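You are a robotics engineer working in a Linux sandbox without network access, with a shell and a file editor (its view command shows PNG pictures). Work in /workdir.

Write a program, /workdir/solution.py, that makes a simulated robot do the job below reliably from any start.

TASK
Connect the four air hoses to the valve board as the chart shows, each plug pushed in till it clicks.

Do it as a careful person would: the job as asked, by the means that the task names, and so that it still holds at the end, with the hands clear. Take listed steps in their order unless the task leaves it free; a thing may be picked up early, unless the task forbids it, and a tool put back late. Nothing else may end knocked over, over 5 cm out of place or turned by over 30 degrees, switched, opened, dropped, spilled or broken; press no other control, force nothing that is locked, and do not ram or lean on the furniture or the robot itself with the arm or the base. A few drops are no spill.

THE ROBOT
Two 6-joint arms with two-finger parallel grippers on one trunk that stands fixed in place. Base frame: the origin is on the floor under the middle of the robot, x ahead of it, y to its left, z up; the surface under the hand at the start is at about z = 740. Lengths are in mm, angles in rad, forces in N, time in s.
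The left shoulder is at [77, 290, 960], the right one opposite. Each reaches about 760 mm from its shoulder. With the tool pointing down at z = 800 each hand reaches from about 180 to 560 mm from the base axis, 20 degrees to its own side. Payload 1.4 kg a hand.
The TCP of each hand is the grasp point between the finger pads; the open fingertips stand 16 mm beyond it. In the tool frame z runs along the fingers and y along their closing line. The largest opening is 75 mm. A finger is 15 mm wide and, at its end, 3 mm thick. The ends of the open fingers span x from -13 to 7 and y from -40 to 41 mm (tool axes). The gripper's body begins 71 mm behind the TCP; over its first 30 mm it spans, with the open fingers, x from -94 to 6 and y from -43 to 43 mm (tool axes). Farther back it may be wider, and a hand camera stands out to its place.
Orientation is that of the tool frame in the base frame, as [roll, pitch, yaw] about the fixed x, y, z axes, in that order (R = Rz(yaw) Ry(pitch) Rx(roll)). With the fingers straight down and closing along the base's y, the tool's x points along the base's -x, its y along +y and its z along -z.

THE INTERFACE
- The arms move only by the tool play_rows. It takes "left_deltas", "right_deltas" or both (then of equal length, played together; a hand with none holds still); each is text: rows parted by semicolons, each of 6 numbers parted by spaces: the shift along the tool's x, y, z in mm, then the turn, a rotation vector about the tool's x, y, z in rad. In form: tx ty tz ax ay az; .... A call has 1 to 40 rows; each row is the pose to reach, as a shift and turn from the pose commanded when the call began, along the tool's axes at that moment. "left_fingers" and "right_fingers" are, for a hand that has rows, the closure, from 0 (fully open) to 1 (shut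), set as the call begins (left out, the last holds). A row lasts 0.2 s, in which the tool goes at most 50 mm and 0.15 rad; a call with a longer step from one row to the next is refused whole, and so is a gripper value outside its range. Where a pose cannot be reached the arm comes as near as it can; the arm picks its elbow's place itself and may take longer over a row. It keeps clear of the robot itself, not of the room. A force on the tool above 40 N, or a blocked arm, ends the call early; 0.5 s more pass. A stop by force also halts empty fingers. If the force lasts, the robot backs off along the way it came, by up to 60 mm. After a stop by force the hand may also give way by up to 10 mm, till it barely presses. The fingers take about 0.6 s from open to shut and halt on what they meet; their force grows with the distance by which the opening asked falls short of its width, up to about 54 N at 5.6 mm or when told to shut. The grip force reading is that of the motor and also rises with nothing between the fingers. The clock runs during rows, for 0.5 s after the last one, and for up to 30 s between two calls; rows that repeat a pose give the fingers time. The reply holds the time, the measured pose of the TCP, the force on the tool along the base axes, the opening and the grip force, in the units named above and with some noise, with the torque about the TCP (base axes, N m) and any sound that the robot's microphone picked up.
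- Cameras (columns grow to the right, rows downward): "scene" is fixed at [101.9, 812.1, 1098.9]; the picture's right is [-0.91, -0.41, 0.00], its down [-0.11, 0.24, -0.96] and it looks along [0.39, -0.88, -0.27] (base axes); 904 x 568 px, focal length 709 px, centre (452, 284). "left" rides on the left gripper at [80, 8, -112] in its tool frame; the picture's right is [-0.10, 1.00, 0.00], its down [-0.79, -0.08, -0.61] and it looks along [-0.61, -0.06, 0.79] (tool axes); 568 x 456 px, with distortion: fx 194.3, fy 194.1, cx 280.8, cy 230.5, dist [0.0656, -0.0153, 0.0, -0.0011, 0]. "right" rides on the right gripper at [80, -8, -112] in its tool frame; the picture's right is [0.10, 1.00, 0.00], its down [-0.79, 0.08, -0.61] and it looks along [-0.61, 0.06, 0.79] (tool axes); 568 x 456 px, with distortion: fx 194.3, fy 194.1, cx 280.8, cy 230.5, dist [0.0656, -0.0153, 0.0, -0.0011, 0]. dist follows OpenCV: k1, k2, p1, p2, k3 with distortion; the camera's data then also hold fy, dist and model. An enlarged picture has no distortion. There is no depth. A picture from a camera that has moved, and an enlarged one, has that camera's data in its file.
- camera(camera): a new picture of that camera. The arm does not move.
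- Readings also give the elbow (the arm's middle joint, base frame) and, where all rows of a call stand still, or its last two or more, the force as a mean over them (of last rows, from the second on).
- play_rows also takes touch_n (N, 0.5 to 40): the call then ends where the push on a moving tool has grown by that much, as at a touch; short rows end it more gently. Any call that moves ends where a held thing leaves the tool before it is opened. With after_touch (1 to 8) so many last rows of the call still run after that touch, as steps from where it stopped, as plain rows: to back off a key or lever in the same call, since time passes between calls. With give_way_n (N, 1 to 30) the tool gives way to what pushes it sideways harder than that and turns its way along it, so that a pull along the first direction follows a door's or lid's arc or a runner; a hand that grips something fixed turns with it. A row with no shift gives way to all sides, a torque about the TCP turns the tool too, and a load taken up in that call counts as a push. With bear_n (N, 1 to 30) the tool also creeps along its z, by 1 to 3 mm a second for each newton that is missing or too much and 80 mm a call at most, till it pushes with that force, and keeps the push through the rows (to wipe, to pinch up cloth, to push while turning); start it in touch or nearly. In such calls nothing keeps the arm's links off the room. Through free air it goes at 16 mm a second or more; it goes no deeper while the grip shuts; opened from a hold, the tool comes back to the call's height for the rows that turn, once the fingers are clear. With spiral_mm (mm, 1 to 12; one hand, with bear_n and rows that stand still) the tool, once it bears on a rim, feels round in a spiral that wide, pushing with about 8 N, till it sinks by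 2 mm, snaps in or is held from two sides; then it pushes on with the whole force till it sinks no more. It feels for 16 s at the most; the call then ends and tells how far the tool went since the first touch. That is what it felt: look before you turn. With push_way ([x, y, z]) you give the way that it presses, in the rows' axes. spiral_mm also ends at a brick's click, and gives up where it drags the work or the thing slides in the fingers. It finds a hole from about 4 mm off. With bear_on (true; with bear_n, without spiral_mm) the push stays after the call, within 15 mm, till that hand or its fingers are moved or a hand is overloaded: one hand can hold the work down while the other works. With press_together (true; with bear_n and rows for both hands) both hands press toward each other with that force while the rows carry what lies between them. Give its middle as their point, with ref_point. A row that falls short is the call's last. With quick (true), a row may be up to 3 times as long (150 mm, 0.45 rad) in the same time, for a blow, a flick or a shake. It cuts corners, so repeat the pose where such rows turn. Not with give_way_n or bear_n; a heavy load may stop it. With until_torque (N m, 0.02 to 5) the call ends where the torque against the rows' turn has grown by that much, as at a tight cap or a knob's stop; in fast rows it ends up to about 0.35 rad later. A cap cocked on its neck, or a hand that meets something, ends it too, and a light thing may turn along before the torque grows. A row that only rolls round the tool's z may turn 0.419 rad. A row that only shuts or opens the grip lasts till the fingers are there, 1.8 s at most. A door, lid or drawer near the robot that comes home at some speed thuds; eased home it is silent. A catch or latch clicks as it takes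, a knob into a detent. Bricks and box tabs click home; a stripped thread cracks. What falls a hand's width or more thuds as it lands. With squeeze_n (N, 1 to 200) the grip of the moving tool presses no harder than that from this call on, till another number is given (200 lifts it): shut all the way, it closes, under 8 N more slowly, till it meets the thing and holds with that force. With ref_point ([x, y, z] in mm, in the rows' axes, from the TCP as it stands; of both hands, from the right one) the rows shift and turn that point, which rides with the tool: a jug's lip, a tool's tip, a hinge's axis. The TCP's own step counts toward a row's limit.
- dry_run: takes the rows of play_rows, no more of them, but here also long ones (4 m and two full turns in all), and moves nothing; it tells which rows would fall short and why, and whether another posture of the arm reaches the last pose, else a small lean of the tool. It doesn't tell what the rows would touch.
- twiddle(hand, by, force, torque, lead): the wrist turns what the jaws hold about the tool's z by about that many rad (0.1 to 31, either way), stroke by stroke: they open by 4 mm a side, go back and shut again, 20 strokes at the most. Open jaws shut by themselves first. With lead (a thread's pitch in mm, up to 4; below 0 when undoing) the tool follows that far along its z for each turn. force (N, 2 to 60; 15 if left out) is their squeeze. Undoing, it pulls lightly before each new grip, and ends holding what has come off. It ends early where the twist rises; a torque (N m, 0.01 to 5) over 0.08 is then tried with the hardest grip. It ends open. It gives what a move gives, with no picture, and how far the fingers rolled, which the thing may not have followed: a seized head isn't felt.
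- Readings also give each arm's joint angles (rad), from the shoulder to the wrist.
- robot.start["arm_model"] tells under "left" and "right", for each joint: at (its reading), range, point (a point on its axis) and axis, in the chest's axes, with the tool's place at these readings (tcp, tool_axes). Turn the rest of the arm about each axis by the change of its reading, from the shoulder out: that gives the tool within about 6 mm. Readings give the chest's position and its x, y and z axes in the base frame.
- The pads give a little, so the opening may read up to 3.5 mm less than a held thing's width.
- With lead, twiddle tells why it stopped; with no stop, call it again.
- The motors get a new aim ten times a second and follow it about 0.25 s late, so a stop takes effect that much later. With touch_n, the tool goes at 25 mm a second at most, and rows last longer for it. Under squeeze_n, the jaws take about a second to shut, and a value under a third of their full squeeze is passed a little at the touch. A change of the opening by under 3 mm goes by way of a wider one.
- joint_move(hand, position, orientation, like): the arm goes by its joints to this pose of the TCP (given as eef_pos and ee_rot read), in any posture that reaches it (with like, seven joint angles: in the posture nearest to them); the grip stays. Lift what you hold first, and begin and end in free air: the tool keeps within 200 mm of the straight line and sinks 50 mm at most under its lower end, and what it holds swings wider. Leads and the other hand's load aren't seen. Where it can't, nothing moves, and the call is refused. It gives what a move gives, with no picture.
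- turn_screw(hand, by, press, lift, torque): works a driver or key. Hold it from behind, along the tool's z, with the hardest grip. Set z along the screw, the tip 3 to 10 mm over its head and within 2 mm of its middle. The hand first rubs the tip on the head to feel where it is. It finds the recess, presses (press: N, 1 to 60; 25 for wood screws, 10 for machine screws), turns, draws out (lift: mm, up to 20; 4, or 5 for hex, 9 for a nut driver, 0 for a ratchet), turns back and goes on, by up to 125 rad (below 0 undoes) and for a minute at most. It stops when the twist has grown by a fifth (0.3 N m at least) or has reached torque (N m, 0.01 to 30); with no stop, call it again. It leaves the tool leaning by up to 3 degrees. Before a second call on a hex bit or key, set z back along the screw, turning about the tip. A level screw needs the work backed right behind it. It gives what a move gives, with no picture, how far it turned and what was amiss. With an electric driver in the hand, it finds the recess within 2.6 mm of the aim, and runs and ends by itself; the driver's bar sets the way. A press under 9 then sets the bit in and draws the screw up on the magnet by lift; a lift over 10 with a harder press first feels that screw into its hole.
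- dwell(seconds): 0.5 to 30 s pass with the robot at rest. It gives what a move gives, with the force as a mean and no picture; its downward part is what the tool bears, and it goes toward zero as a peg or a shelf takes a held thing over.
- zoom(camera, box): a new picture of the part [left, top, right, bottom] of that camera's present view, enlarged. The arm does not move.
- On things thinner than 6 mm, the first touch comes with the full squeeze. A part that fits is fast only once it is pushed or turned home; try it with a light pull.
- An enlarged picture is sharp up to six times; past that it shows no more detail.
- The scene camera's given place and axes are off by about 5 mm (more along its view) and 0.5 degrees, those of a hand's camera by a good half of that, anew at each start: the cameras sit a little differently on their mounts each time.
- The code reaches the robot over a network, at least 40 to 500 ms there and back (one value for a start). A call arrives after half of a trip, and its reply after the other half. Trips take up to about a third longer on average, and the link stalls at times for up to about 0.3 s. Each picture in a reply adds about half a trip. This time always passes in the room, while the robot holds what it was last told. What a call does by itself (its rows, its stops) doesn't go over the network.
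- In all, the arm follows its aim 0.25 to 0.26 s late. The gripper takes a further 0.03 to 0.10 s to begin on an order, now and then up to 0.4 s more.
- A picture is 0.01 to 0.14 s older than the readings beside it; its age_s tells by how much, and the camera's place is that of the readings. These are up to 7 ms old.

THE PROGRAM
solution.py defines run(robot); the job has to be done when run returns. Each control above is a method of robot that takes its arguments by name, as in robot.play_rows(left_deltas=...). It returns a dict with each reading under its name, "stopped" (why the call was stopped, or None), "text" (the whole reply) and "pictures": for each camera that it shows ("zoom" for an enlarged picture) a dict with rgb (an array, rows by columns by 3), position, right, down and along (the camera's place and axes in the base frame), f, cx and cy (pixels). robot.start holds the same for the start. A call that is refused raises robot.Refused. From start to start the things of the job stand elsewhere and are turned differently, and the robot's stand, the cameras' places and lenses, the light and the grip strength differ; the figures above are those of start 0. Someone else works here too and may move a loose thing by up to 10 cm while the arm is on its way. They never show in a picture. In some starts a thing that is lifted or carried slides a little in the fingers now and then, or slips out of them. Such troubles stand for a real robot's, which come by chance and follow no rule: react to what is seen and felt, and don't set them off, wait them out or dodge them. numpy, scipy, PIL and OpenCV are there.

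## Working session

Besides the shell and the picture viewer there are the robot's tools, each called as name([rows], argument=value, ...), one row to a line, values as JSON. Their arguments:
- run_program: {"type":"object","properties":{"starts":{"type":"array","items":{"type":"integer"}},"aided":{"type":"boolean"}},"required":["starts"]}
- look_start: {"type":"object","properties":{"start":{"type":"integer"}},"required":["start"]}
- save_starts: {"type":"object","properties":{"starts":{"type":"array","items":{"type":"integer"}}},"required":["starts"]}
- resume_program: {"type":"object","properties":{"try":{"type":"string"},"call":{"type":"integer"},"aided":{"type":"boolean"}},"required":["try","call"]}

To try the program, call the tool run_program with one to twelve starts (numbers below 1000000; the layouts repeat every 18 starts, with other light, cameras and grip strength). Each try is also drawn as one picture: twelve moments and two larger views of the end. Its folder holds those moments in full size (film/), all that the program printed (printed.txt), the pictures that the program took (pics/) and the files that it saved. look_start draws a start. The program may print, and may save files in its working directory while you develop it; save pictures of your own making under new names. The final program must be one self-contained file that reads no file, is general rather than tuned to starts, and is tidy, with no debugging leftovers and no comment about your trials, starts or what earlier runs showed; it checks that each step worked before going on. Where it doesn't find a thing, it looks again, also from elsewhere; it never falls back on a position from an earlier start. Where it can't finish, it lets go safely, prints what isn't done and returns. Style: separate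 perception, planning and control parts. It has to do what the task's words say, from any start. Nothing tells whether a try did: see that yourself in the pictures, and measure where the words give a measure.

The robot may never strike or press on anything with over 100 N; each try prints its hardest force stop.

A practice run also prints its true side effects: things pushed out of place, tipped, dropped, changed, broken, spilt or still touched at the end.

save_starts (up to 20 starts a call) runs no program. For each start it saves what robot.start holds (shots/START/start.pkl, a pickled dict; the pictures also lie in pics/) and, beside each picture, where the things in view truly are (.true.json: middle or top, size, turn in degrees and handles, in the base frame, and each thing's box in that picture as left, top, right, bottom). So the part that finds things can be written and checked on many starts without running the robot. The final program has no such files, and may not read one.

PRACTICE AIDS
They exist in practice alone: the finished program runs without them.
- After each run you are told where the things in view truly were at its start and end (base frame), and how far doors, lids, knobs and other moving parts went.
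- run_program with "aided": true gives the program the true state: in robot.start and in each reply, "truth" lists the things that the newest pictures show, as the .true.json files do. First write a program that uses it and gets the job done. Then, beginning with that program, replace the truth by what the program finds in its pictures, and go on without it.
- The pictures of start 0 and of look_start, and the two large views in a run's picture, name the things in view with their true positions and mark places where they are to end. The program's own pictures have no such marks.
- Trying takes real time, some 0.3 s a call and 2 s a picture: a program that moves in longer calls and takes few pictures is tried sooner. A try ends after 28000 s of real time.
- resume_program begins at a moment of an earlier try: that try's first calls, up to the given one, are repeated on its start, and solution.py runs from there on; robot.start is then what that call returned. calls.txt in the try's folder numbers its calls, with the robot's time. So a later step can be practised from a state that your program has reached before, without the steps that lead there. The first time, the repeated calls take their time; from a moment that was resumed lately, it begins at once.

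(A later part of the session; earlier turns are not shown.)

```bash
cd /workdir/dev; cat i_job.py z_dbg.py e_arm.py
```

```text
# ======================================================================================================
# Control: the job
# ======================================================================================================
# Poses for the left hand (the right one mirrors them): x, y, z of the TCP, heading and lean in degrees.
PARKED = (-200, 390, 240, 0, 0)
BOARD_LOOKS = ((-135, 20, 190, 0, 25), (-135, 20, 190, 0, 45), (-145, 180, 160, -25, 35), (-135, -100, 160, 25, 35),
               (-75, 120, 120, 0, 35), (-75, -60, 120, 0, 35), (-125, -50, 130, 45, 35), (-175, 100, 250, 0, 0),
               (-125, 50, 130, -60, 35))
CHART_LOOKS = ((-125, 20, 290, 0, 52), (-125, 120, 290, 0, 52), (-125, 120, 230, 35, 45), (-125, -20, 230, -45, 45))
TABLE_LOOKS = {"left": ((-190, 170, 240, 0, 0), (-110, 250, 200, 0, 0), (-200, 130, 170, 0, 5)),
               "right": ((-110, 170, 230, 0, 0), (-190, 250, 200, 0, 0), (-120, 130, 170, 0, -5))}
LIFTS = {Plug: 55.0, Stretch: 35.0}
MOST_STEPS = 45


def posed(arm, x, y, z, heading, lean):
    return tool_pose([x, y * arm.side, z], np.radians(heading) * arm.side, np.radians(lean))


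class Job:
    def __init__(self, robot):
        self.link = Link(robot)
        self.arms = [Arm(self.link, hand) for hand in HANDS]
        self.planner = None

    def park(self, arm):
        for _ in range(2):
            if arm.travel(posed(arm, *PARKED)):
                break
        if not arm.aim_is_sure:
            arm.take_aim()

    # Getting one's bearings
    def calibrate(self, arm):
        """Look at the board from many postures to learn where the arm and its camera truly are."""
        for shift in (0, 40, -40):
            for x, y, *rest in BOARD_LOOKS:
                known = len(arm.model.sightings)
                pose = posed(arm, x, y + shift, *rest) if known else posed(arm, x - 40, y + shift, 220, *rest[1:])
                if not arm.travel(pose, gap=0):
                    continue
                eye = arm.model.camera(arm.posture()).p
                ahead = eye[1] - 0.5 * eye[0] * np.tan(pose.heading)
                view, q = arm.look([-20, np.clip(ahead, -120, 120), 40], 1.7 if known else 1.4)
                fix = (track_board(view) if known > 3 else None) or find_board(view)
                if fix is not None:
                    arm.model.learn(q, fix)
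                    if arm.tint is None:
                        arm.tint = table_tint(fix.view)
            if len(arm.model.sightings) >= 7:
                return
        raise Setback(f"the {arm.hand} hand's camera doesn't find the valve board")

    def find_chart(self, arm):
        for look in CHART_LOOKS:
            arm.travel(posed(arm, *look), gap=0)
            for y, zoom in ((0, 2.3), (70, 2.8), (-70, 2.8)):
                sight = arm.sight([190, y, 150], zoom)
                chart = read_chart(sight.view, sight.colours)
                if chart is not None:
                    return chart
        return None

    def prepare(self):
        chart = None
        for arm in self.arms:
            self.park(arm)
        for arm in self.arms:
            self.calibrate(arm)
            chart = chart or self.find_chart(arm)
            self.park(arm)
        require(chart, "the chart can't be read")
        self.planner = Planner(self.arms, chart)
        print("Chart:", ", ".join(f"{name} {colour}" for name, colour in zip(PORT_NAMES, chart)))

    def survey(self, first_round=0):
        """Look at the table from above with both hands, and again from elsewhere while a plug is missing."""
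        table = Table([])
        for look in range(first_round, first_round + 3):
            for arm in self.arms:
                arm.travel(posed(arm, *TABLE_LOOKS[arm.hand][look % 3]), gap=0)
            sights = [arm.sight([-115, y * arm.side, 0], 2.3) for arm in self.arms for y in (200, -130)]
            table.sights += sights
            table.stretches += find_stretches(sights, COLOURS, *TABLE_CORNERS)
            self.planner.seated -= empty_ports(table.sights)
            wanted = {colour: len(self.planner.open_ports(colour)) for colour in COLOURS}
            table.plugs = [plug for colour, count in wanted.items() if count
                           for plug in find_plugs(table.sights, colour, self.planner.seated, count)]
            if len(table.plugs) == sum(wanted.values()):
                break
        return table

    # Handling a plug or a hose
    def look_closely(self, step, zoom):
        """The step's part as a close picture shows it, and that picture."""
        sight = step.arm.sight(step.part.pose.p, zoom)
        seen = find_again(sight, step.part)
        require(seen is not None, f"the {step.part.colour} hose doesn't lie where it did")
        return seen, sight

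    def approach(self, step, table):
        """Go over the step's part and choose the grip anew; False if a close look shows it much harder to take."""
        expected = self.planner.best_grip(step.arm, step.part, step.grips, table)[1]
        gap = self.planner.looking_gap(step, HOVER, 48.0)
        require(step.arm.travel(step.tool(HOVER), gap=gap), f"the way to the {step.part.colour} hose is barred")
        seen, sight = self.look_closely(step, 3.2)
        table.add_close_look(sight, step.part, seen, [colour for colour in COLOURS if not self.planner.seated_ports(colour)])
        grip, cost = self.planner.best_grip(step.arm, seen, step.grips, table)
        DBG('approach', seen, grip, cost, expected)
        require(np.isfinite(cost), f"the {seen.colour} hose can't be taken as it lies")
        step.part, step.grip = seen, grip
        return cost < expected + 5 or table.close_looks > 2

    def pick(self, step):
        """Take the step's part and lift it; returns its pose in the tool's frame."""
        arm, grip, colour = step.arm, step.grip, step.part.colour
        gap = self.planner.looking_gap(step, 26, grip.gap + 6)
        require(arm.move(step.tool(26), step=20.0, gap=gap), f"the way to the {colour} hose is barred")
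        part = step.part = self.look_closely(step, 4.0)[0]
        DBG('pick', part, grip)
        sink = 3.5 + max(part.pose.p[2] - part.height - 1.5, 0)
        require(arm.steady(step.tool(18), FINGER_TIP, 2.5, grip.gap) and arm.move(step.tool(-sink), step=4.0),
                f"the fingers don't get down to the {colour} hose")
        DBG('down', arm, step.tool(0))
        arm.set_gap(0)
        DBG('shut', arm, step.tool(0))
        require(arm.holds(grip.kind), f"the fingers have no proper hold on the {colour} hose")
        held = Pose(arm.tool.inverse()(part.pose.p) * [1, 0, 1], grip.straightened().tool.R.T @ turn([-grip.roll, 0, 0]))
        back = part.pose.levelled().R[:, 0] * (-12.0 if step.place is None else 0.0)
        lifted = arm.move(*(step.tool(height).moved(back) for height in (22, LIFTS[grip.kind])), step=12.0)
        require(lifted and arm.holds(grip.kind), f"the {colour} hose slipped out")
        return held

    def let_go(self, arm):
        """Open the fingers a little and draw them up and back, clear of what they held."""
        arm.relax()
        arm.set_gap(min(arm.reading("finger_gap") + 12, FULL_GAP))
        tool = arm.tool
        back = min(-45 - tool.p[0], 0)
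        arm.move(tool.moved([0.3 * back, 0, 25]), tool.moved([back, 0, max(115 - tool.p[2], 25)]), step=15.0)

    def plug_in(self, step, held):
        arm, colour = step.arm, step.part.colour
        way = [upright_tool(plug, held) for plug in self.planner.way_to(step.port, (arm.tool @ held).levelled())]
        require(arm.move(*way, step=22.0), f"the {colour} plug's way to the board is barred")
        require(arm.holds(Plug), f"the {colour} plug slipped out")
        Insertion(arm, step.port, colour, held).run()
        self.planner.seated.add(step.port)
        print(f"The {colour} hose has clicked into {PORT_NAMES[step.port]}.")

    def lay_down(self, step, held):
        arm, colour = step.arm, step.part.colour
        tool = upright_tool(step.place, held)
        self.planner.moves.append(colour)
        require(arm.move(tool.moved([0, 0, 35]), step=20.0), f"the {colour} hose's way is barred")
        require(arm.holds(step.grip.kind), f"the {colour} hose slipped out")
        arm.move(tool.moved([0, 0, 1]), step=5.0)
        print(f"The {colour} hose has been moved to make the job easier.")

    def put_back(self, step):
        """Bring whatever the fingers still hold back to where they took it."""
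        arm, tool = step.arm, step.arm.tool
        if arm.holds_something and tool(FINGER_TIP)[2] > 12:
            clear = tool.moved([min(-60 - tool.p[0], 0), 0, 0])
            arm.move(clear, clear.moved([0, 0, max(75 - clear.p[2], 0)]), step.tool(45), step.tool(3), step=18.0)

    def take_step(self, step, table):
        """Carry a step out as far as it goes; False if it was given up before anything was touched."""
        self.park(self.arms[1 - self.arms.index(step.arm)])
        try:
            if not self.approach(step, table):
                return False
            (self.plug_in if step.place is None else self.lay_down)(step, self.pick(step))
        except Setback as setback:
            print(f"Setback: {setback}.")
            self.planner.failures.append(step)
            self.put_back(step)
        self.let_go(step.arm)
        self.park(step.arm)
        return True

    def connect_all(self):
        table, idle = self.survey(), 0
        for _ in range(MOST_STEPS):
            step = self.planner.next_step(table)
            DBG('plan', table, step)
            idle = idle + 1 if step is None else 0
            if len(self.planner.seated) == len(PORT_Y) or idle == 3:
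                return
            if step is None or self.take_step(step, table):
                table = self.survey(idle)

    def finish(self):
        for arm in self.arms:
            with contextlib.suppress(Setback):
                if arm.holds_something:
                    self.let_go(arm)
                self.park(arm)
        left = [name for port, name in enumerate(PORT_NAMES) if self.planner is None or port not in self.planner.seated]
        print("Not done: no plug has clicked into " + ", ".join(left) if left else "All four hoses are connected.")


def run(robot):
    job = Job(robot)
    try:
        job.prepare()
        job.connect_all()
    except Exception as trouble:
        DBG('trace')
        print(f"Stopping: {trouble}.")
    job.finish()


import pickle, time
class Recorder:
    def __init__(s, robot):
        s.robot = robot; s.start = robot.start; s.Refused = robot.Refused; s.log = [('start', {}, robot.start)]; s.notes = []
    def __getattr__(s, name):
        def call(**kw):
            try: r = getattr(s.robot, name)(**kw)
            except s.Refused as e:
                LOG('REFUSED', name, str(e)[:300]); raise
            s.log.append((name, kw, r))
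            extra = [l for l in r['text'].split('\n') if (not l.startswith(('left_', 'right_', 'left j', 'right j', 'chest', 'clock', 'truth', 'stops so')) and name not in ('zoom', 'camera')) or l.startswith('heard')]
            if extra: LOG('  TEXT', ' | '.join(extra)[:300])
            return r
        return call
def LOG(*a):
    print(len(REC.log) - 1, *a, file=LOGF, flush=True)
def DBG(kind, *a):
    d = np.degrees
    if kind == 'plan':
        table, s = a
        LOG('PLUGS', ' '.join(f'{p.colour[0]}({p.pose.p[0]:.0f},{p.pose.p[1]:.0f},{d(p.pose.heading):.0f};{p.quality:.1f})' for p in table.plugs), 'cpu %.0f real %.0f' % (time.process_time(), time.time() - T0))
        if s: LOG('STEP', s.arm.hand, s.part.colour, s.part.pose.p.round(), type(s.part).__name__, 'port', s.port is not None and PORT_NAMES[s.port], 'place', s.place and (s.place.p.round(), d(s.place.heading).round()), 'grip', d([s.grip.lean, s.grip.roll, s.grip.skew]).round(), 'gap %.0f cost %.1f' % (s.grip.gap, s.cost))
        REC.notes.append((len(REC.log) - 1, 'plan', [(p.colour, p.pose.p, p.pose.R) for p in table.plugs], sorted(JOB.planner.seated), {a.hand: a.model.values for a in JOB.arms}, {a.hand: a.tint for a in JOB.arms}, [(p.colour, p.pose.p, p.pose.R) for p in table.stretches], list(JOB.planner.moves)))
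    elif kind == 'pick':
        p, g = a; LOG('  pick', p.pose.p, d(turn_of(p.pose.levelled().R.T @ p.pose.R))[:2], 'h %.0f q %.2f' % (d(p.pose.heading), getattr(p, 'quality', 0)))
    elif kind == 'approach':
        p, g, c, e = a; LOG('  approach', p.pose.p, 'h %.0f q %.2f' % (d(p.pose.heading), getattr(p, 'quality', 0)), 'grip', d([g.lean, g.roll, g.skew]).round(), 'gap %.0f cost %.1f was %.1f' % (g.gap, c, e))
    elif kind == 'trace':
        import traceback; LOG('TRACE', traceback.format_exc())
    elif kind in ('down', 'shut'):
        arm, pose = a; e = pose.step_to(arm.tool); LOG('  ' + kind, e[:3], d(e[3:]), 'F', arm.reading('contact_force'), 'gap', arm.reading('finger_gap'), arm.reading('gripper_force'))
    elif kind == 'held':
        p, h = a; e = h.inverse() @ p.pose; LOG('  held', p.pose.p, 'change', e.p, d(turn_of(e.R)), 'q %.2f' % p.quality)
        REC.notes.append((len(REC.log) - 1, 'held', p.colour, p.pose.p, p.pose.R, h.p, h.R))
    elif kind == 'tip':
        ins, tag = a; LOG('    tip', tag, ins.tip, 'F', ins.arm.reading('contact_force'))
    else: LOG('  ' + kind, *a)
_run, _init, _print = run, Job.__init__, print
def _jobinit(self, robot):
    global JOB
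    JOB = self; _init(self, robot)
Job.__init__ = _jobinit
def print(*a, **k):
    _print(*a, **k)
    if not k: LOG('>>', *a)
def run(robot):
    global REC, LOGF, T0
    np.set_printoptions(precision=1, suppress=True, linewidth=200)
    REC = Recorder(robot); LOGF = open('dbg.txt', 'w'); T0 = time.time()
    try:
        _run(REC); REC.camera(camera='scene')
    finally:
        pickle.dump(REC.log, open('log.pkl', 'wb')); pickle.dump(REC.notes, open('notes.pkl', 'wb'))
# ======================================================================================================
# The arm's model
# ======================================================================================================
JOINTS = [0, 1, 3, 4, 5, 6]
ELBOW, WRIST_YAW = 2, 4
LEAST_ELBOW = 0.52  # the robot doesn't stretch an arm much farther
STIFFNESS = np.array([80.0, 80.0, 80.0, 10.0, 10.0, 10.0]) * 1000
FRICTION = np.array([7.8, 7.0, 16.0, 14.0, 12.0, 11.5]) / 1000
FRICTION_UNDER_LOAD = np.array([0, 1.8, 0, 0, 0, 0]) / 1000
FRICTION_BIAS = np.array([-0.5, -2.5, -3.5, 0, 0, 0]) / 1000
LEVER = np.array([1, 1, 1, 200, 200, 200.0])


def read_pose(readings, hand):
    return Pose(np.array(readings[hand + "_eef_pos"], float),
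                Rotation.from_euler("xyz", readings[hand + "_ee_rot"]).as_matrix())


def frame(position, axes):
    return Pose(np.array(position, float), Rotation.from_matrix(np.array(axes, float).T).as_matrix())


def camera_pose(picture):
    return frame(picture["position"], [picture["right"], picture["down"], picture["along"]])


class Chain:
    """One arm's joints as the robot describes them, in the base frame."""

    def __init__(self, start, hand):
        model, chest = start["arm_model"][hand], frame(start["chest position"], start["chest axes"])
        self.zero, self.limits = np.array(model["at"])[JOINTS], np.array(model["range"])[JOINTS]
        self.points = chest(np.array(model["point"])[JOINTS])
        self.axes = np.array([unit(chest.R @ axis) for axis in np.array(model["axis"])[JOINTS]])
        self.skews = np.cross(np.eye(3), self.axes[:, None])
        self.tool_at_zero = chest @ frame(model["tcp"], model["tool_axes"])

    def links(self, q):
        """The tool's pose, and each joint's axis and a point on it; q may hold many postures."""
        angles = (q - self.zero)[..., None, None]
        turns = np.eye(3) + np.sin(angles) * self.skews + (1 - np.cos(angles)) * (self.skews @ self.skews)
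        shifts = self.points - apply(turns, self.points)
        poses = list(itertools.accumulate((Pose(shifts[..., i, :], turns[..., i, :, :]) for i in range(6)),
                                          Pose.__matmul__))
        R, p = np.stack([pose.R for pose in poses], -3), np.stack([pose.p for pose in poses], -2)
        return poses[-1] @ self.tool_at_zero, apply(R, self.axes), apply(R, self.points) + p

    def tool(self, q):
        return self.links(q)[0]

    def jacobian(self, q, point=(0, 0, 0)):
        tool, axes, points = self.links(q)
        return np.vstack([np.cross(axes, tool(point) - points).T, axes.T])

    def gravity(self, q):
        """The weight's torque at each joint in N m, from rough masses of the links."""
        tool, axes, points = self.links(q)
        centres = np.stack([points[..., 0, :], points[..., 1:3, :].mean(-2), points[..., 2:4, :].mean(-2),
                            points[..., 4, :], points[..., 5, :], tool([-35.0, 0, -95])], -2)
        carried = np.triu(np.ones((6, 6))) * [0, 1.4, 1.0, 0.45, 0.4, 0.7]
        moments = carried @ centres - carried.sum(1, keepdims=True) * points
        return (axes * np.cross(moments, [0, 0, -9.81e-3])).sum(-1)

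    def solve(self, pose, q, low=-np.inf, high=np.inf):
        """The posture near q and within the bounds that comes nearest to `pose`, and by how many mm it misses."""
        q = np.broadcast_to(q, pose.p.shape[:-1] + (6,))
        for _ in range(25):
            tool, axes, points = self.links(q)
            miss = tool.step_to(pose) * LEVER
            slopes = np.concatenate([np.cross(axes, tool.p[..., None, :] - points), axes], -1) * LEVER
            normal = slopes @ np.swapaxes(slopes, -1, -2) + 30 * np.eye(6)
            change = np.linalg.solve(normal, apply(slopes, miss)[..., None])[..., 0]
            change *= np.minimum(1, 0.5 / (np.abs(change).max(-1, keepdims=True) + 1e-9))
            before, q = q, np.clip(q + change, low, high)
            if np.abs(q - before).max() < 1e-4:
                break
        return q, np.linalg.norm(miss, axis=-1)

    def friction(self, q):
        """By how much each joint stays behind its aim after moving down, and after moving up."""
        band = FRICTION + FRICTION_UNDER_LOAD * np.abs(self.gravity(q))
        return np.array([-band, band]) + FRICTION_BIAS


class Calibration:
    """Where the tool and its camera truly are in the board's frame at given joint readings.

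    It is learnt from pictures of the board: the joints' offsets, their sag and backlash under the arm's weight,
    the camera's seat and the board's place.
    """
    OFFSET, SAG, LASH, SEAT, BOARD = (slice(i, i + 6) for i in range(0, 30, 6))
    MEAN = np.r_[np.zeros(24), 475.0, 0.0, TABLE_Z, np.zeros(3)]
    SIGMA = np.r_[0.015, 0.015, 0.015, 0.05, 0.05, 0.05, 1e-4, 0.002, 0.002, 0.01, 0.01, 0.01, 1e-4, 1e-3, 1e-3,
                  0.004, 0.004, 0.004, 2.5, 2.5, 4.0, 0.006, 0.006, 0.006, 100, 100, 6, 0.01, 0.01, 0.3]
    SCATTER = np.array([0.35, 0.35, 0.35, 0.002, 0.002, 0.002])

    def __init__(self, chain, mount):
        self.chain, self.mount = chain, mount
        self.values = self.MEAN.copy()
        self.sightings = []

    def joints(self, q, values, torque=None):
        torque = self.chain.gravity(q) if torque is None else torque
        return q + values[self.OFFSET] + values[self.SAG] * torque + values[self.LASH] * np.tanh(torque / 0.1)

    def board(self, values=None):
        place = (self.values if values is None else values)[self.BOARD]
        return Pose(place[:3], turn(place[3:]))

    def seat(self, values=None):
        error = (self.values if values is None else values)[self.SEAT]
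        return self.mount @ Pose(error[:3], turn(error[3:]))

    def tool(self, q):
        return self.board().inverse() @ self.chain.tool(self.joints(q, self.values))

    def camera(self, q):
        return self.tool(q) @ self.seat()

    def solve(self, pose, q, margin=0.035):
        """The joint readings near q that bring the tool nearest to `pose`, and by how many mm it misses."""
        low, high = self.chain.limits.T + [[margin], [-margin]]
        low[ELBOW] = LEAST_ELBOW + margin
        for _ in range(2):
            error = self.joints(q, self.values) - q
            true, miss = self.chain.solve(self.board() @ pose, q + error, low + error, high + error)
            q = true - error
        return q, miss

    def learn(self, q, fix):
        spread = np.linalg.inv(fix.information + prior([300.0] * 3, [1.0] * 3)) + np.diag(self.SCATTER ** 2)
        self.sightings.append((q, fix.view.camera.p, fix.view.camera.R, np.linalg.cholesky(np.linalg.inv(spread)).T))
        q, p, R, weights = (np.array(column) for column in zip(*self.sightings))
        torque = self.chain.gravity(q)

        def residuals(values):
            cameras = self.board(values).inverse() @ self.chain.tool(self.joints(q, values, torque)) @ self.seat(values)
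            return apply(weights, Pose(p, R).step_to(cameras)).ravel()

        for scale in ((1e3, 3.0) if len(q) < 6 else (3.0,)):
            self.values = fit(residuals, self.values, self.MEAN, prior(self.SIGMA), self.SIGMA * 2e-3, scale, 6)[0]
```

```bash
cd /workdir/dev; cat b_view.py d_plug.py d2_sense.py
```

```text
# ======================================================================================================
# Perception: pictures
# ======================================================================================================
@dataclass
class View:
    """A picture without distortion and the pose of its camera (x right, y down, z ahead)."""
    rgb: np.ndarray
    camera: Pose
    f: float
    centre: np.ndarray

    def seen_from(self, camera):
        return View(self.rgb, camera, self.f, self.centre)

    def pixels(self, points):
        local = (np.asarray(points, float) - self.camera.p) @ self.camera.R
        depth = np.where(local[..., 2:] > 1.0, local[..., 2:], 1e-3)
        return local[..., :2] / depth * self.f + self.centre

    def rays(self, pixels):
        flat = (np.asarray(pixels, float) - self.centre) / self.f
        return np.concatenate([flat, np.ones_like(flat[..., :1])], -1) @ self.camera.R.T

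    def on_plane(self, pixels, axis, level):
        rays = self.rays(pixels)
        return self.camera.p + rays * ((level - self.camera.p[axis]) / rays[..., axis:axis + 1])

    def shows(self, pixels, margin=1.0):
        size = np.array(self.rgb.shape[1::-1]) - 1
        return ((pixels >= margin) & (pixels <= size - margin)).all(-1)


def sample(image, pixels, outside=0.0):
    pixels = np.clip(pixels, -1e4, 1e4).astype(np.float32)
    return cv2.remap(image, pixels[..., 0], pixels[..., 1], cv2.INTER_LINEAR, borderValue=(outside,) * 4)


def goldness(rgb):
    rgb = rgb.astype(np.float32)
    return (0.5 * (rgb[..., 0] + rgb[..., 1]) - rgb[..., 2]) / (rgb.sum(-1) + 30)


def brightness(rgb):
    return np.log(rgb.astype(np.float32).mean(-1) + 20)


def peak_offset(before, at, after):
    """Where, between three samples, the parabola through them has its top."""
    bend = np.minimum(before - 2 * at + after, -1e-9)
    return np.clip(0.5 * (before - after) / bend, -1, 1)


def fit(residuals, start, prior_mean, prior_weight, steps, scale=1.5, rounds=8):
    """Robust Gauss-Newton with a Gaussian prior; `residuals` are in standard deviations.

    Returns the solution, its information matrix and its residuals.
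    """
    x = np.array(start, float)
    for _ in range(rounds):
        r = residuals(x)
        jacobian = np.stack([(residuals(x + step) - r) / step.sum() for step in np.diag(steps)], 1)
        weighted = jacobian.T / (1 + (r / scale) ** 2)
        information = weighted @ jacobian + prior_weight
        change = -np.linalg.solve(information, weighted @ r + prior_weight @ (x - prior_mean))
        x += change
        if np.all(np.abs(change) < steps):
            break
    return x, information, residuals(x)


def prior(*sigmas):
    return np.diag(1 / np.square(np.hstack(sigmas)))


POSE_STEPS = np.array([1e-2, 1e-2, 1e-2, 1e-4, 1e-4, 1e-4])


# ======================================================================================================
# Perception: plugs and hoses
# ======================================================================================================
def table_tint(view):
    """The table's colour in this picture, scaled to a mean of one."""
    x, y = np.meshgrid(np.arange(-190.0, -30.0, 4.0), np.arange(-220.0, 220.0, 4.0))
    pixels = view.pixels(np.stack([x, y, np.zeros_like(x)], -1))
    colours = sample(view.rgb, pixels)[view.shows(pixels)].astype(float)
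    tint = np.median(colours[colours.sum(1) >= np.median(colours.sum(1))], axis=0)
    return tint / tint.mean()


class Colours:
    """How strongly each pixel shows each hose colour, with the table taken as grey."""

    def __init__(self, rgb, tint):
        balanced = cv2.GaussianBlur(rgb.astype(np.float32), (0, 0), 0.7) / tint.astype(np.float32)
        r, g, b = np.moveaxis(balanced, -1, 0)
        self.light = balanced.mean(-1)
        self.strength = {"red": r - np.maximum(g, b), "green": g - np.maximum(r, b), "blue": b - r,
                         "yellow": np.minimum(r, g) - b}
        table = np.percentile(self.light, 80)
        self.black = balanced.max(-1) < 0.3 * table
        top = np.minimum(balanced.max(-1), 0.8 * table) + 12  # what is brighter still is gloss
        self.mask = {"red": self.strength["red"] > 0.38 * top,
                     "green": (self.strength["green"] > 0.14 * top) & (g - r > 0.3 * top),
                     "blue": (self.strength["blue"] > 0.38 * top) & (b > 1.1 * g),
                     "yellow": (self.strength["yellow"] > 0.33 * top) & (r > 0.95 * g)}


@dataclass
class Sight:
    """A picture, its colours, and its pixels per mm at the point that was looked at."""
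    view: View
    colours: Colours
    scale: float

    def hose_bits(self):
        """For each pixel, one bit for each hose colour that shows within about a millimetre."""
        room = np.ones((2 * int(1.2 * self.scale + 0.5) + 1,) * 2, np.uint8)
        return sum(cv2.dilate(self.colours.mask[colour].astype(np.uint8), room) * BIT[colour] for colour in COLOURS)


@dataclass
class Plug:
    """A plug; its x runs from the middle of its coloured body towards its pin."""
    colour: str
    pose: Pose
    quality: float = 1.0
    radius, height, extent = HEX_CORNER, HEX_FLAT, (-8.0, 16.0)


@dataclass
class Stretch:
    """A short, straight piece of a hose that lies on the table; its x runs along it."""
    colour: str
    pose: Pose
    radius, height, extent = HOSE_RADIUS, HOSE_RADIUS, (-28.0, 28.0)


def distance(part, other):
    return np.linalg.norm(part.pose.p - other.pose.p)


HEXAGON = HEX_CORNER * np.array([[0, np.cos(a), np.sin(a)] for a in np.radians(np.arange(0, 360, 60))])
FACE_NORMALS = (HEXAGON + np.roll(HEXAGON, -1, 0)) / (2 * HEX_FLAT)
PLUG_CORNERS = np.concatenate([HEXAGON + [x, 0, 0] for x in (-BODY_HALF, BODY_HALF, NUT_END)])
BLURS = (0.85, 0.7, 0.55, 0.42, 0.3, 0.22, 0.17, 0.15, 0.14)
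SURE_QUALITY = 0.37


def edge_support(view, layers, plugs):
    """How well a picture bears out each of the poses, by the edges of the body and the nut and by the colour.

    `layers` are the picture's colourfulness and its brightness.
    """
    count = len(plugs.p)
    back_turn = np.swapaxes(plugs.R, 1, 2)
    corners = view.pixels(plugs.p[:, None] + PLUG_CORNERS @ back_turn).reshape(count, 3, 6, 2)
    eye = apply(back_turn, view.camera.p - plugs.p)
    sides, back, front = (np.clip(12 * beyond / np.linalg.norm(eye, axis=1, keepdims=True), 0, 1) for beyond in
                          (eye @ FACE_NORMALS.T - HEX_FLAT, -eye[:, :1] - BODY_HALF, eye[:, :1] - NUT_END))
    weights = np.stack([np.maximum(sides, back), sides, 0.6 * np.maximum(sides, front),
                        0.6 * np.maximum(sides, np.roll(sides, 1, 1))], 1)
    starts = np.concatenate([corners, corners[:, :1]], 1)
    ways = np.concatenate([np.roll(corners, -1, 2), corners[:, 1:2]], 1) - starts
    pixels = starts[..., None, :] + ways[..., None, :] * np.linspace(0.12, 0.88, 5)[:, None]
    ways = (ways / (np.linalg.norm(ways, axis=-1, keepdims=True) + 1e-9))[..., None, None, :]
    slopes = sample(layers[..., 1:], pixels.reshape(count, -1, 2)).reshape(count, 4, 6, 5, 2, 2)
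    along = np.linalg.norm((slopes * ways).sum(-1), axis=-1)
    across = np.linalg.norm(slopes[..., 0] * ways[..., 1] - slopes[..., 1] * ways[..., 0], axis=-1)
    edges = np.clip(across - along, 0, None)
    edges = (edges / (edges + 0.03)).mean(-1) - 0.25

    rear, fore, nut = np.moveaxis(pixels[:, :3, :, 2], 1, 0)
    outward, forward = 0.2 * (rear - rear.mean(1, keepdims=True)), 0.5 * (nut - fore)
    inside, outside, behind, ahead = (sample(layers[..., 0], spots) for spots in
                                      (rear - outward, rear + outward, fore - forward, fore + forward))
    regions = (inside - outside * (1 - sides)) * back + (behind - ahead) * sides
    end_on = np.clip(2 - sides.sum(1), 0, None)
    return (((edges * weights).sum((1, 2)) + 0.6 * regions.sum(1)) /
            (0.6 * weights.sum((1, 2)) + 0.6 * (back + sides).sum(1) + 3 * end_on))


def edge_layers(colours, colour, blur):
    """Where a picture has the colour, and the slopes of that colour and of the brightness along its rows and columns."""
    light = colours.light + 12
    layers = [cv2.GaussianBlur(layer, (0, 0), blur) for layer in
              (np.clip(colours.strength[colour] / light, -0.1, 0.8), 0.5 * np.log(light))]
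    slopes = [blur * np.gradient(layer, axis=axis) for layer in layers for axis in (1, 0)]
    return np.dstack([np.clip(layers[0] / 0.3, 0, 1), *slopes])


def search_plug(sight, colour, guess, spread, tries=2500):
    """The plug's pose that a picture bears out best, within `spread` along and about the axes of `guess`.

    A swarm of poses is bred round after round, against ever less blurred edges.
    """
    def posed(steps):
        return guess @ Pose(steps[:, :3], Rotation.from_euler("xyz", steps[:, 3:]).as_matrix())

    chance, spread = np.random.default_rng(0), np.array(spread)
    steps = spread * chance.uniform(-1, 1, (4 * tries, 6))
    for blur, keep in zip(BLURS, np.geomspace(tries / 8, 10, len(BLURS)).astype(int)):
        support = edge_support(sight.view, edge_layers(sight.colours, colour, max(blur * sight.scale, 0.6)), posed(steps))
        order = np.argsort(0.016 * np.log1p(10 * (steps / spread) ** 2).sum(1) - support)[:keep]
        best, quality = steps[order], support[order[0]]
        a, b, c = best[chance.integers(keep, size=(3, tries))]
        steps = a + chance.random((tries, 1)) * (b - c) + 0.025 * blur * spread * chance.standard_normal((tries, 6))
        steps = np.concatenate([best, np.clip(steps, -1.2 * spread, 1.2 * spread)])
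    return Plug(colour, posed(best)[0], quality)


def plug_likeness(view, mask, plugs):
    """How well the coloured pixels fit each of the poses: body and collar coloured, nut and flanks not."""
    body = np.array([(x, y, 0) for x in (-7, 0, 7) for y in (-5, 0, 5)])
    collar = np.array([(-15, 0, 0), (-18, 0, 0), (-22, 0, 0), (-26, 0, 0)])
    nut = np.array([(19, -4, 0), (19, 4, 0), (24, 0, 0), (29, 0, 0)])
    flanks = np.array([(x, side * y, 0) for x, y in ((-21, 7), (-25, 7), (-4, 14), (5, 14)) for side in (-1, 1)])
    points = np.concatenate([body, collar, nut, flanks])
    weights = np.concatenate([np.full(len(part), weight / len(part)) for part, weight in
                              ((body, 0.5), (collar, 0.5), (nut, -0.5), (flanks, -0.6))])
    pixels = view.pixels(np.array([plug(points) for plug in plugs]))
    return sample(mask.astype(np.float32), pixels) @ weights


def table_grid(low, high, step, z):
    x, y = np.meshgrid(np.arange(low[0], high[0], step), np.arange(low[1], high[1], step), indexing="ij")
    return np.stack([x, y, np.full_like(x, z)], -1)


TABLE_CORNERS = ((-255.0, -298.0), (40.0, 440.0))


def behind_face(points):
    return (points[..., 0] > PLATE_FRONT) & (points[..., 1] < PLATE_HALF + 25)


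def lying_plugs(sight, colour):
    """The plugs of a colour that one picture shows lying on the table."""
    view, mask, grid = sight.view, sight.colours.mask[colour], table_grid(*TABLE_CORNERS, 1.0, HEX_FLAT)
    depth = cv2.distanceTransform(sample(mask.astype(np.uint8), view.pixels(grid)), cv2.DIST_L2, 5)
    blobs, count = ndimage.label(depth > 5.0)
    for blob in range(1, count + 1):
        spots = grid[blobs == blob]
        middle = spots.mean(0)
        if len(spots) > 900 or behind_face(middle):
            continue
        tries = [flat_pose(*(middle + [dx, dy, 0]), heading) for dx in (-3, 0, 3) for dy in (-3, 0, 3)
                 for heading in np.radians(np.arange(0, 360, 7.5))]
        likeness = plug_likeness(view, mask, tries)
        if likeness.max() > 0.5:
            plug = search_plug(sight, colour, tries[likeness.argmax()], (5.0, 4.0, 1.0, 0.1, 0.05, 0.25), 300)
            likeness = plug_likeness(view, mask, [plug.pose])[0]
            if plug.quality > 0.25 and likeness > 0.5:
                yield replace(plug, quality=plug.quality * likeness)


def find_plugs(sights, colour, seated, count):
    """The `count` surest loose plugs of a colour, from all pictures together."""
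    found = []
    for sight in sights:
        for plug in lying_plugs(sight, colour):
            at_port = sight.view.on_plane(sight.view.pixels(plug.pose.p), 2, PORT_Z)
            if all(np.linalg.norm(at_port - plug_at_port(port, SEATED_DEPTH).p) > 14 for port in seated):
                found.append(plug)
    plugs = []
    for plug in sorted(found, key=lambda plug: -plug.quality):
        same = [other for other in plugs if distance(plug, other) < 14]
        if same:
            same[0].quality += plug.quality
        else:
            plugs.append(plug)
    return sorted(plugs, key=lambda plug: -plug.quality)[:count]


def silhouette(view, plug):
    """The pixels that a plug's body and collar cover, with a little room round them."""
    corners = np.concatenate([1.25 * HEXAGON + [x, 0, 0] for x in (-BODY_HALF - 2, NUT_END)] +
                             [0.7 * HEXAGON + [COLLAR_END - 2, 0, 0]])
    pixels = np.clip(view.pixels(plug(corners)), -5000, 5000).astype(np.int32)
    return cv2.fillConvexPoly(np.zeros(view.rgb.shape[:2], np.uint8), cv2.convexHull(pixels), 1) > 0


def hose_bits_at(sights, points, but=None, least=1):
    """The hose colours at points in space, on which all pictures that show a point agree; `but` is left out."""
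    agreed, seen = np.full(points.shape[:-1], sum(BIT.values()), np.uint8), 0
    for sight in sights:
        pixels = sight.view.pixels(points)
        shown = sight.view.shows(pixels)
        columns, rows = np.moveaxis(np.rint(pixels * shown[..., None]).astype(int), -1, 0)
        hidden = sight.colours.black | silhouette(sight.view, but.pose) if isinstance(but, Plug) else sight.colours.black
        shown &= ~hidden[rows, columns]
        agreed[shown] &= sight.hose_bits[rows, columns][shown]
        seen = seen + shown
    return agreed * (seen >= least)


def find_stretches(sights, colours, low, high):
    """Pieces of hose that lie on the table between the corners `low` and `high`, one every 8 mm or so."""
    grid = table_grid(low, high, 1.0, HOSE_RADIUS)
    bits = hose_bits_at(sights, grid, least=min(len(sights), 2)) * ~behind_face(grid)
    x, y = np.mgrid[-11:12, -11:12].astype(np.float32)
    window = np.float32(np.hypot(x, y) <= 11)
    stretches = []
    for colour in colours:
        mask = np.float32(bits & BIT[colour] > 0)
        area, *moments = (cv2.filter2D(mask, -1, window * weight) for weight in (1, x, y, x * x, x * y, y * y))
        mx, my, xx, xy, yy = np.array(moments) / np.maximum(area, 1)
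        mean, half = (xx + yy) / 2, np.hypot((xx - yy) / 2, xy)
        ridge = (mask > 0) & (area > 60) & (np.hypot(mx, my) < 0.9) & (mean + half > 30) & (mean - half < 8.5)
        taken = np.zeros(mask.shape, np.uint8)
        for cell in zip(*np.nonzero(ridge)):
            if not taken[cell]:
                cv2.circle(taken, (int(cell[1]), int(cell[0])), 7, 1, -1)
                heading = 0.5 * np.arctan2(2 * xy[cell], xx[cell] - yy[cell])
                stretches.append(Stretch(colour, flat_pose(*(grid[cell] + [mx[cell], my[cell], 0]), heading)))
    return stretches


def find_again(sight, part):
    """A plug or a stretch as a close picture shows it; None if it isn't about where it was."""
    if isinstance(part, Plug):
        guesses = [part, *(plug for plug in lying_plugs(sight, part.colour) if 6 < distance(plug, part) < 25)]
        seen = max((search_plug(sight, part.colour, guess.pose.levelled(), (12.0, 12.0, 7.0, 0.2, 0.12, 0.3), 1500)
                    for guess in guesses), key=lambda plug: plug.quality)
        return seen if seen.quality > SURE_QUALITY else None
    near = find_stretches([sight], [part.colour], part.pose.p - 32, part.pose.p + 32)
    seen = min(near, key=functools.partial(distance, part), default=None)
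    if seen is None or distance(seen, part) > 13:
        return None
    abreast = seen.pose(seen.pose.inverse()(part.pose.p) * [1, 0, 0])
    swing = wrap(2 * (seen.pose.heading - part.pose.heading)) / 2
    return Stretch(part.colour, flat_pose(*abreast, part.pose.heading + swing))


@dataclass
class Table:
    """What a round of pictures shows of the table."""
    sights: list
    plugs: list = field(default_factory=list)
    stretches: list = field(default_factory=list)
    close_looks: int = 0

    def cluttered(self, points, but):
        """Which points lie in something coloured other than the part `but`."""
        bits = hose_bits_at(self.sights, points, but)
        return (bits if isinstance(but, Plug) else bits & (sum(BIT.values()) - BIT[but.colour])) > 0

    def neighbours(self, part):
        """The plugs that lie near a part, and the nearest stretches of the other hoses that do."""
        others = [plug for plug in self.plugs if plug.colour != part.colour or distance(plug, part) > 14]
        nearest = sorted(self.stretches, key=functools.partial(distance, part))
        for colour in COLOURS:
            others += [stretch for stretch in nearest if stretch.colour == colour != part.colour][:3]
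        return [other for other in others if distance(other, part) < 55]

    def add_close_look(self, sight, part, seen, lying_colours):
        """Take in a close picture, in which `part` was found as `seen`."""
        self.sights.append(sight)
        self.close_looks += 1
        self.plugs = [seen if plug is part else plug for plug in self.plugs]
        fresh = find_stretches([sight], lying_colours, seen.pose.p - 60, seen.pose.p + 60)
        renewed = {stretch.colour for stretch in fresh if distance(stretch, seen) < 45}
        self.stretches = fresh + [old for old in self.stretches if old.colour not in renewed or distance(old, seen) > 45]


def empty_ports(sights):
    """The ports whose golden ring two pictures or more show whole."""
    rings = [mark for mark in MARKS if mark.ring]
    ports = [mark.port for sight in sights
             for mark, _ in match_marks(sight.view, {True: goldness(sight.view.rgb)}, rings, 5.5, 0.85)]
    return {port for port in ports if ports.count(port) > 1}


def locate_port(view, port):
    """Where the picture shows a port's mouth, from the edge of its golden ring; None if too little of it shows."""
    gold, blue = goldness(view.rgb), view.rgb[..., 2].astype(np.float32)
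    angles = np.radians(np.arange(-20, 201, 4))
    spokes = np.stack([np.zeros_like(angles), np.cos(angles), np.sin(angles)], 1)
    middle, rows = port_point(port), np.arange(len(angles))
    for reach in (5.0, 2.5, 1.0):
        radii = RING_RADII[1] + np.arange(-reach - 1, reach + 1.01, 0.1)
        pixels = view.pixels(middle + spokes[:, None] * radii[:, None])
        golds, blues = (ndimage.gaussian_filter1d(sample(layer, pixels), 2, axis=1) for layer in (gold, blue))
        rim = (golds[:, :-20] > 0.12) & (golds[:, 20:] < 0.5 * golds[:, :-20]) & (blues[:, 20:] > 1.5 * blues[:, :-20])
        drop = np.where(rim, golds[:, 8:-12] - golds[:, 12:-8], 0)[:, ::-1]
        strong = (drop >= ndimage.maximum_filter1d(drop, 15, axis=1)) & (drop > 0.5 * drop.max(1, keepdims=True))
        good = strong.any(1) & view.shows(pixels).all(1)
        if good.sum() < 14:
            return None
        edge = (middle + spokes * radii[10:-10][::-1][strong.argmax(1), None])[good]
        shift, _, errors = fit(lambda s: (np.linalg.norm(edge - middle - [0, *s], axis=1) - RING_RADII[1]) / 0.15,
                               np.zeros(2), np.zeros(2), prior([4.0, 4.0]), POSE_STEPS[:2], 2 * reach)
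        middle = middle + [0, *shift]
    return middle if (np.abs(errors) < 2).sum() >= 14 else None


# ======================================================================================================
# Perception: the chart
# ======================================================================================================
def chart_dots(view, colours):
    """The chart's black dots as (pixel, colour of the line that hangs from it), in the upright picture."""
    light = colours.light[::-1, ::-1]
    masks = np.array([colours.mask[colour][::-1, ::-1] for colour in COLOURS])
    dark = (light < 0.5 * cv2.morphologyEx(light, cv2.MORPH_CLOSE, np.ones((31, 31), np.uint8))) & ~masks.any(0)
    depth = cv2.distanceTransform(dark.astype(np.uint8), cv2.DIST_L2, 5)
    blobs, count = ndimage.label((depth > 2.7) & (depth >= 0.8 * ndimage.maximum_filter(depth, 9)))
    dots = []
    for blob, box in enumerate(ndimage.find_objects(blobs), 1):
        rows, columns = np.nonzero(blobs[box] == blob)
        row, column = int(box[0].start + rows.mean()), int(box[1].start + columns.mean())
        radius = depth[box].max()
        below = masks[:, row + int(1.3 * radius):row + int(4 * radius), max(column - int(radius), 0):column + int(radius) + 1]
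        if np.ptp(rows) < 2 * radius and np.ptp(columns) < 2 * radius and below.size:
            lengths = below.any(2).mean(1)
            if lengths.max() > 0.6:
                dots.append((np.array([column, row]), COLOURS[lengths.argmax()]))
    return dots


def read_chart(view, colours):
    """The hose colour for each port, from the chart's row of dots, which runs as the ports do; None if unclear."""
    dots = sorted(chart_dots(view, colours), key=lambda dot: dot[0][0])
    for (first, _), (last, _) in itertools.combinations(dots, 2):
        if last[0] - first[0] < 100:
            continue
        across = unit((last - first)[::-1] * [1.0, -1.0])
        row = [colour for pixel, colour in dots if abs((pixel - first) @ across) < 4]
        if sorted(row) == sorted(COLOURS * 2):
            return row
    return None
```

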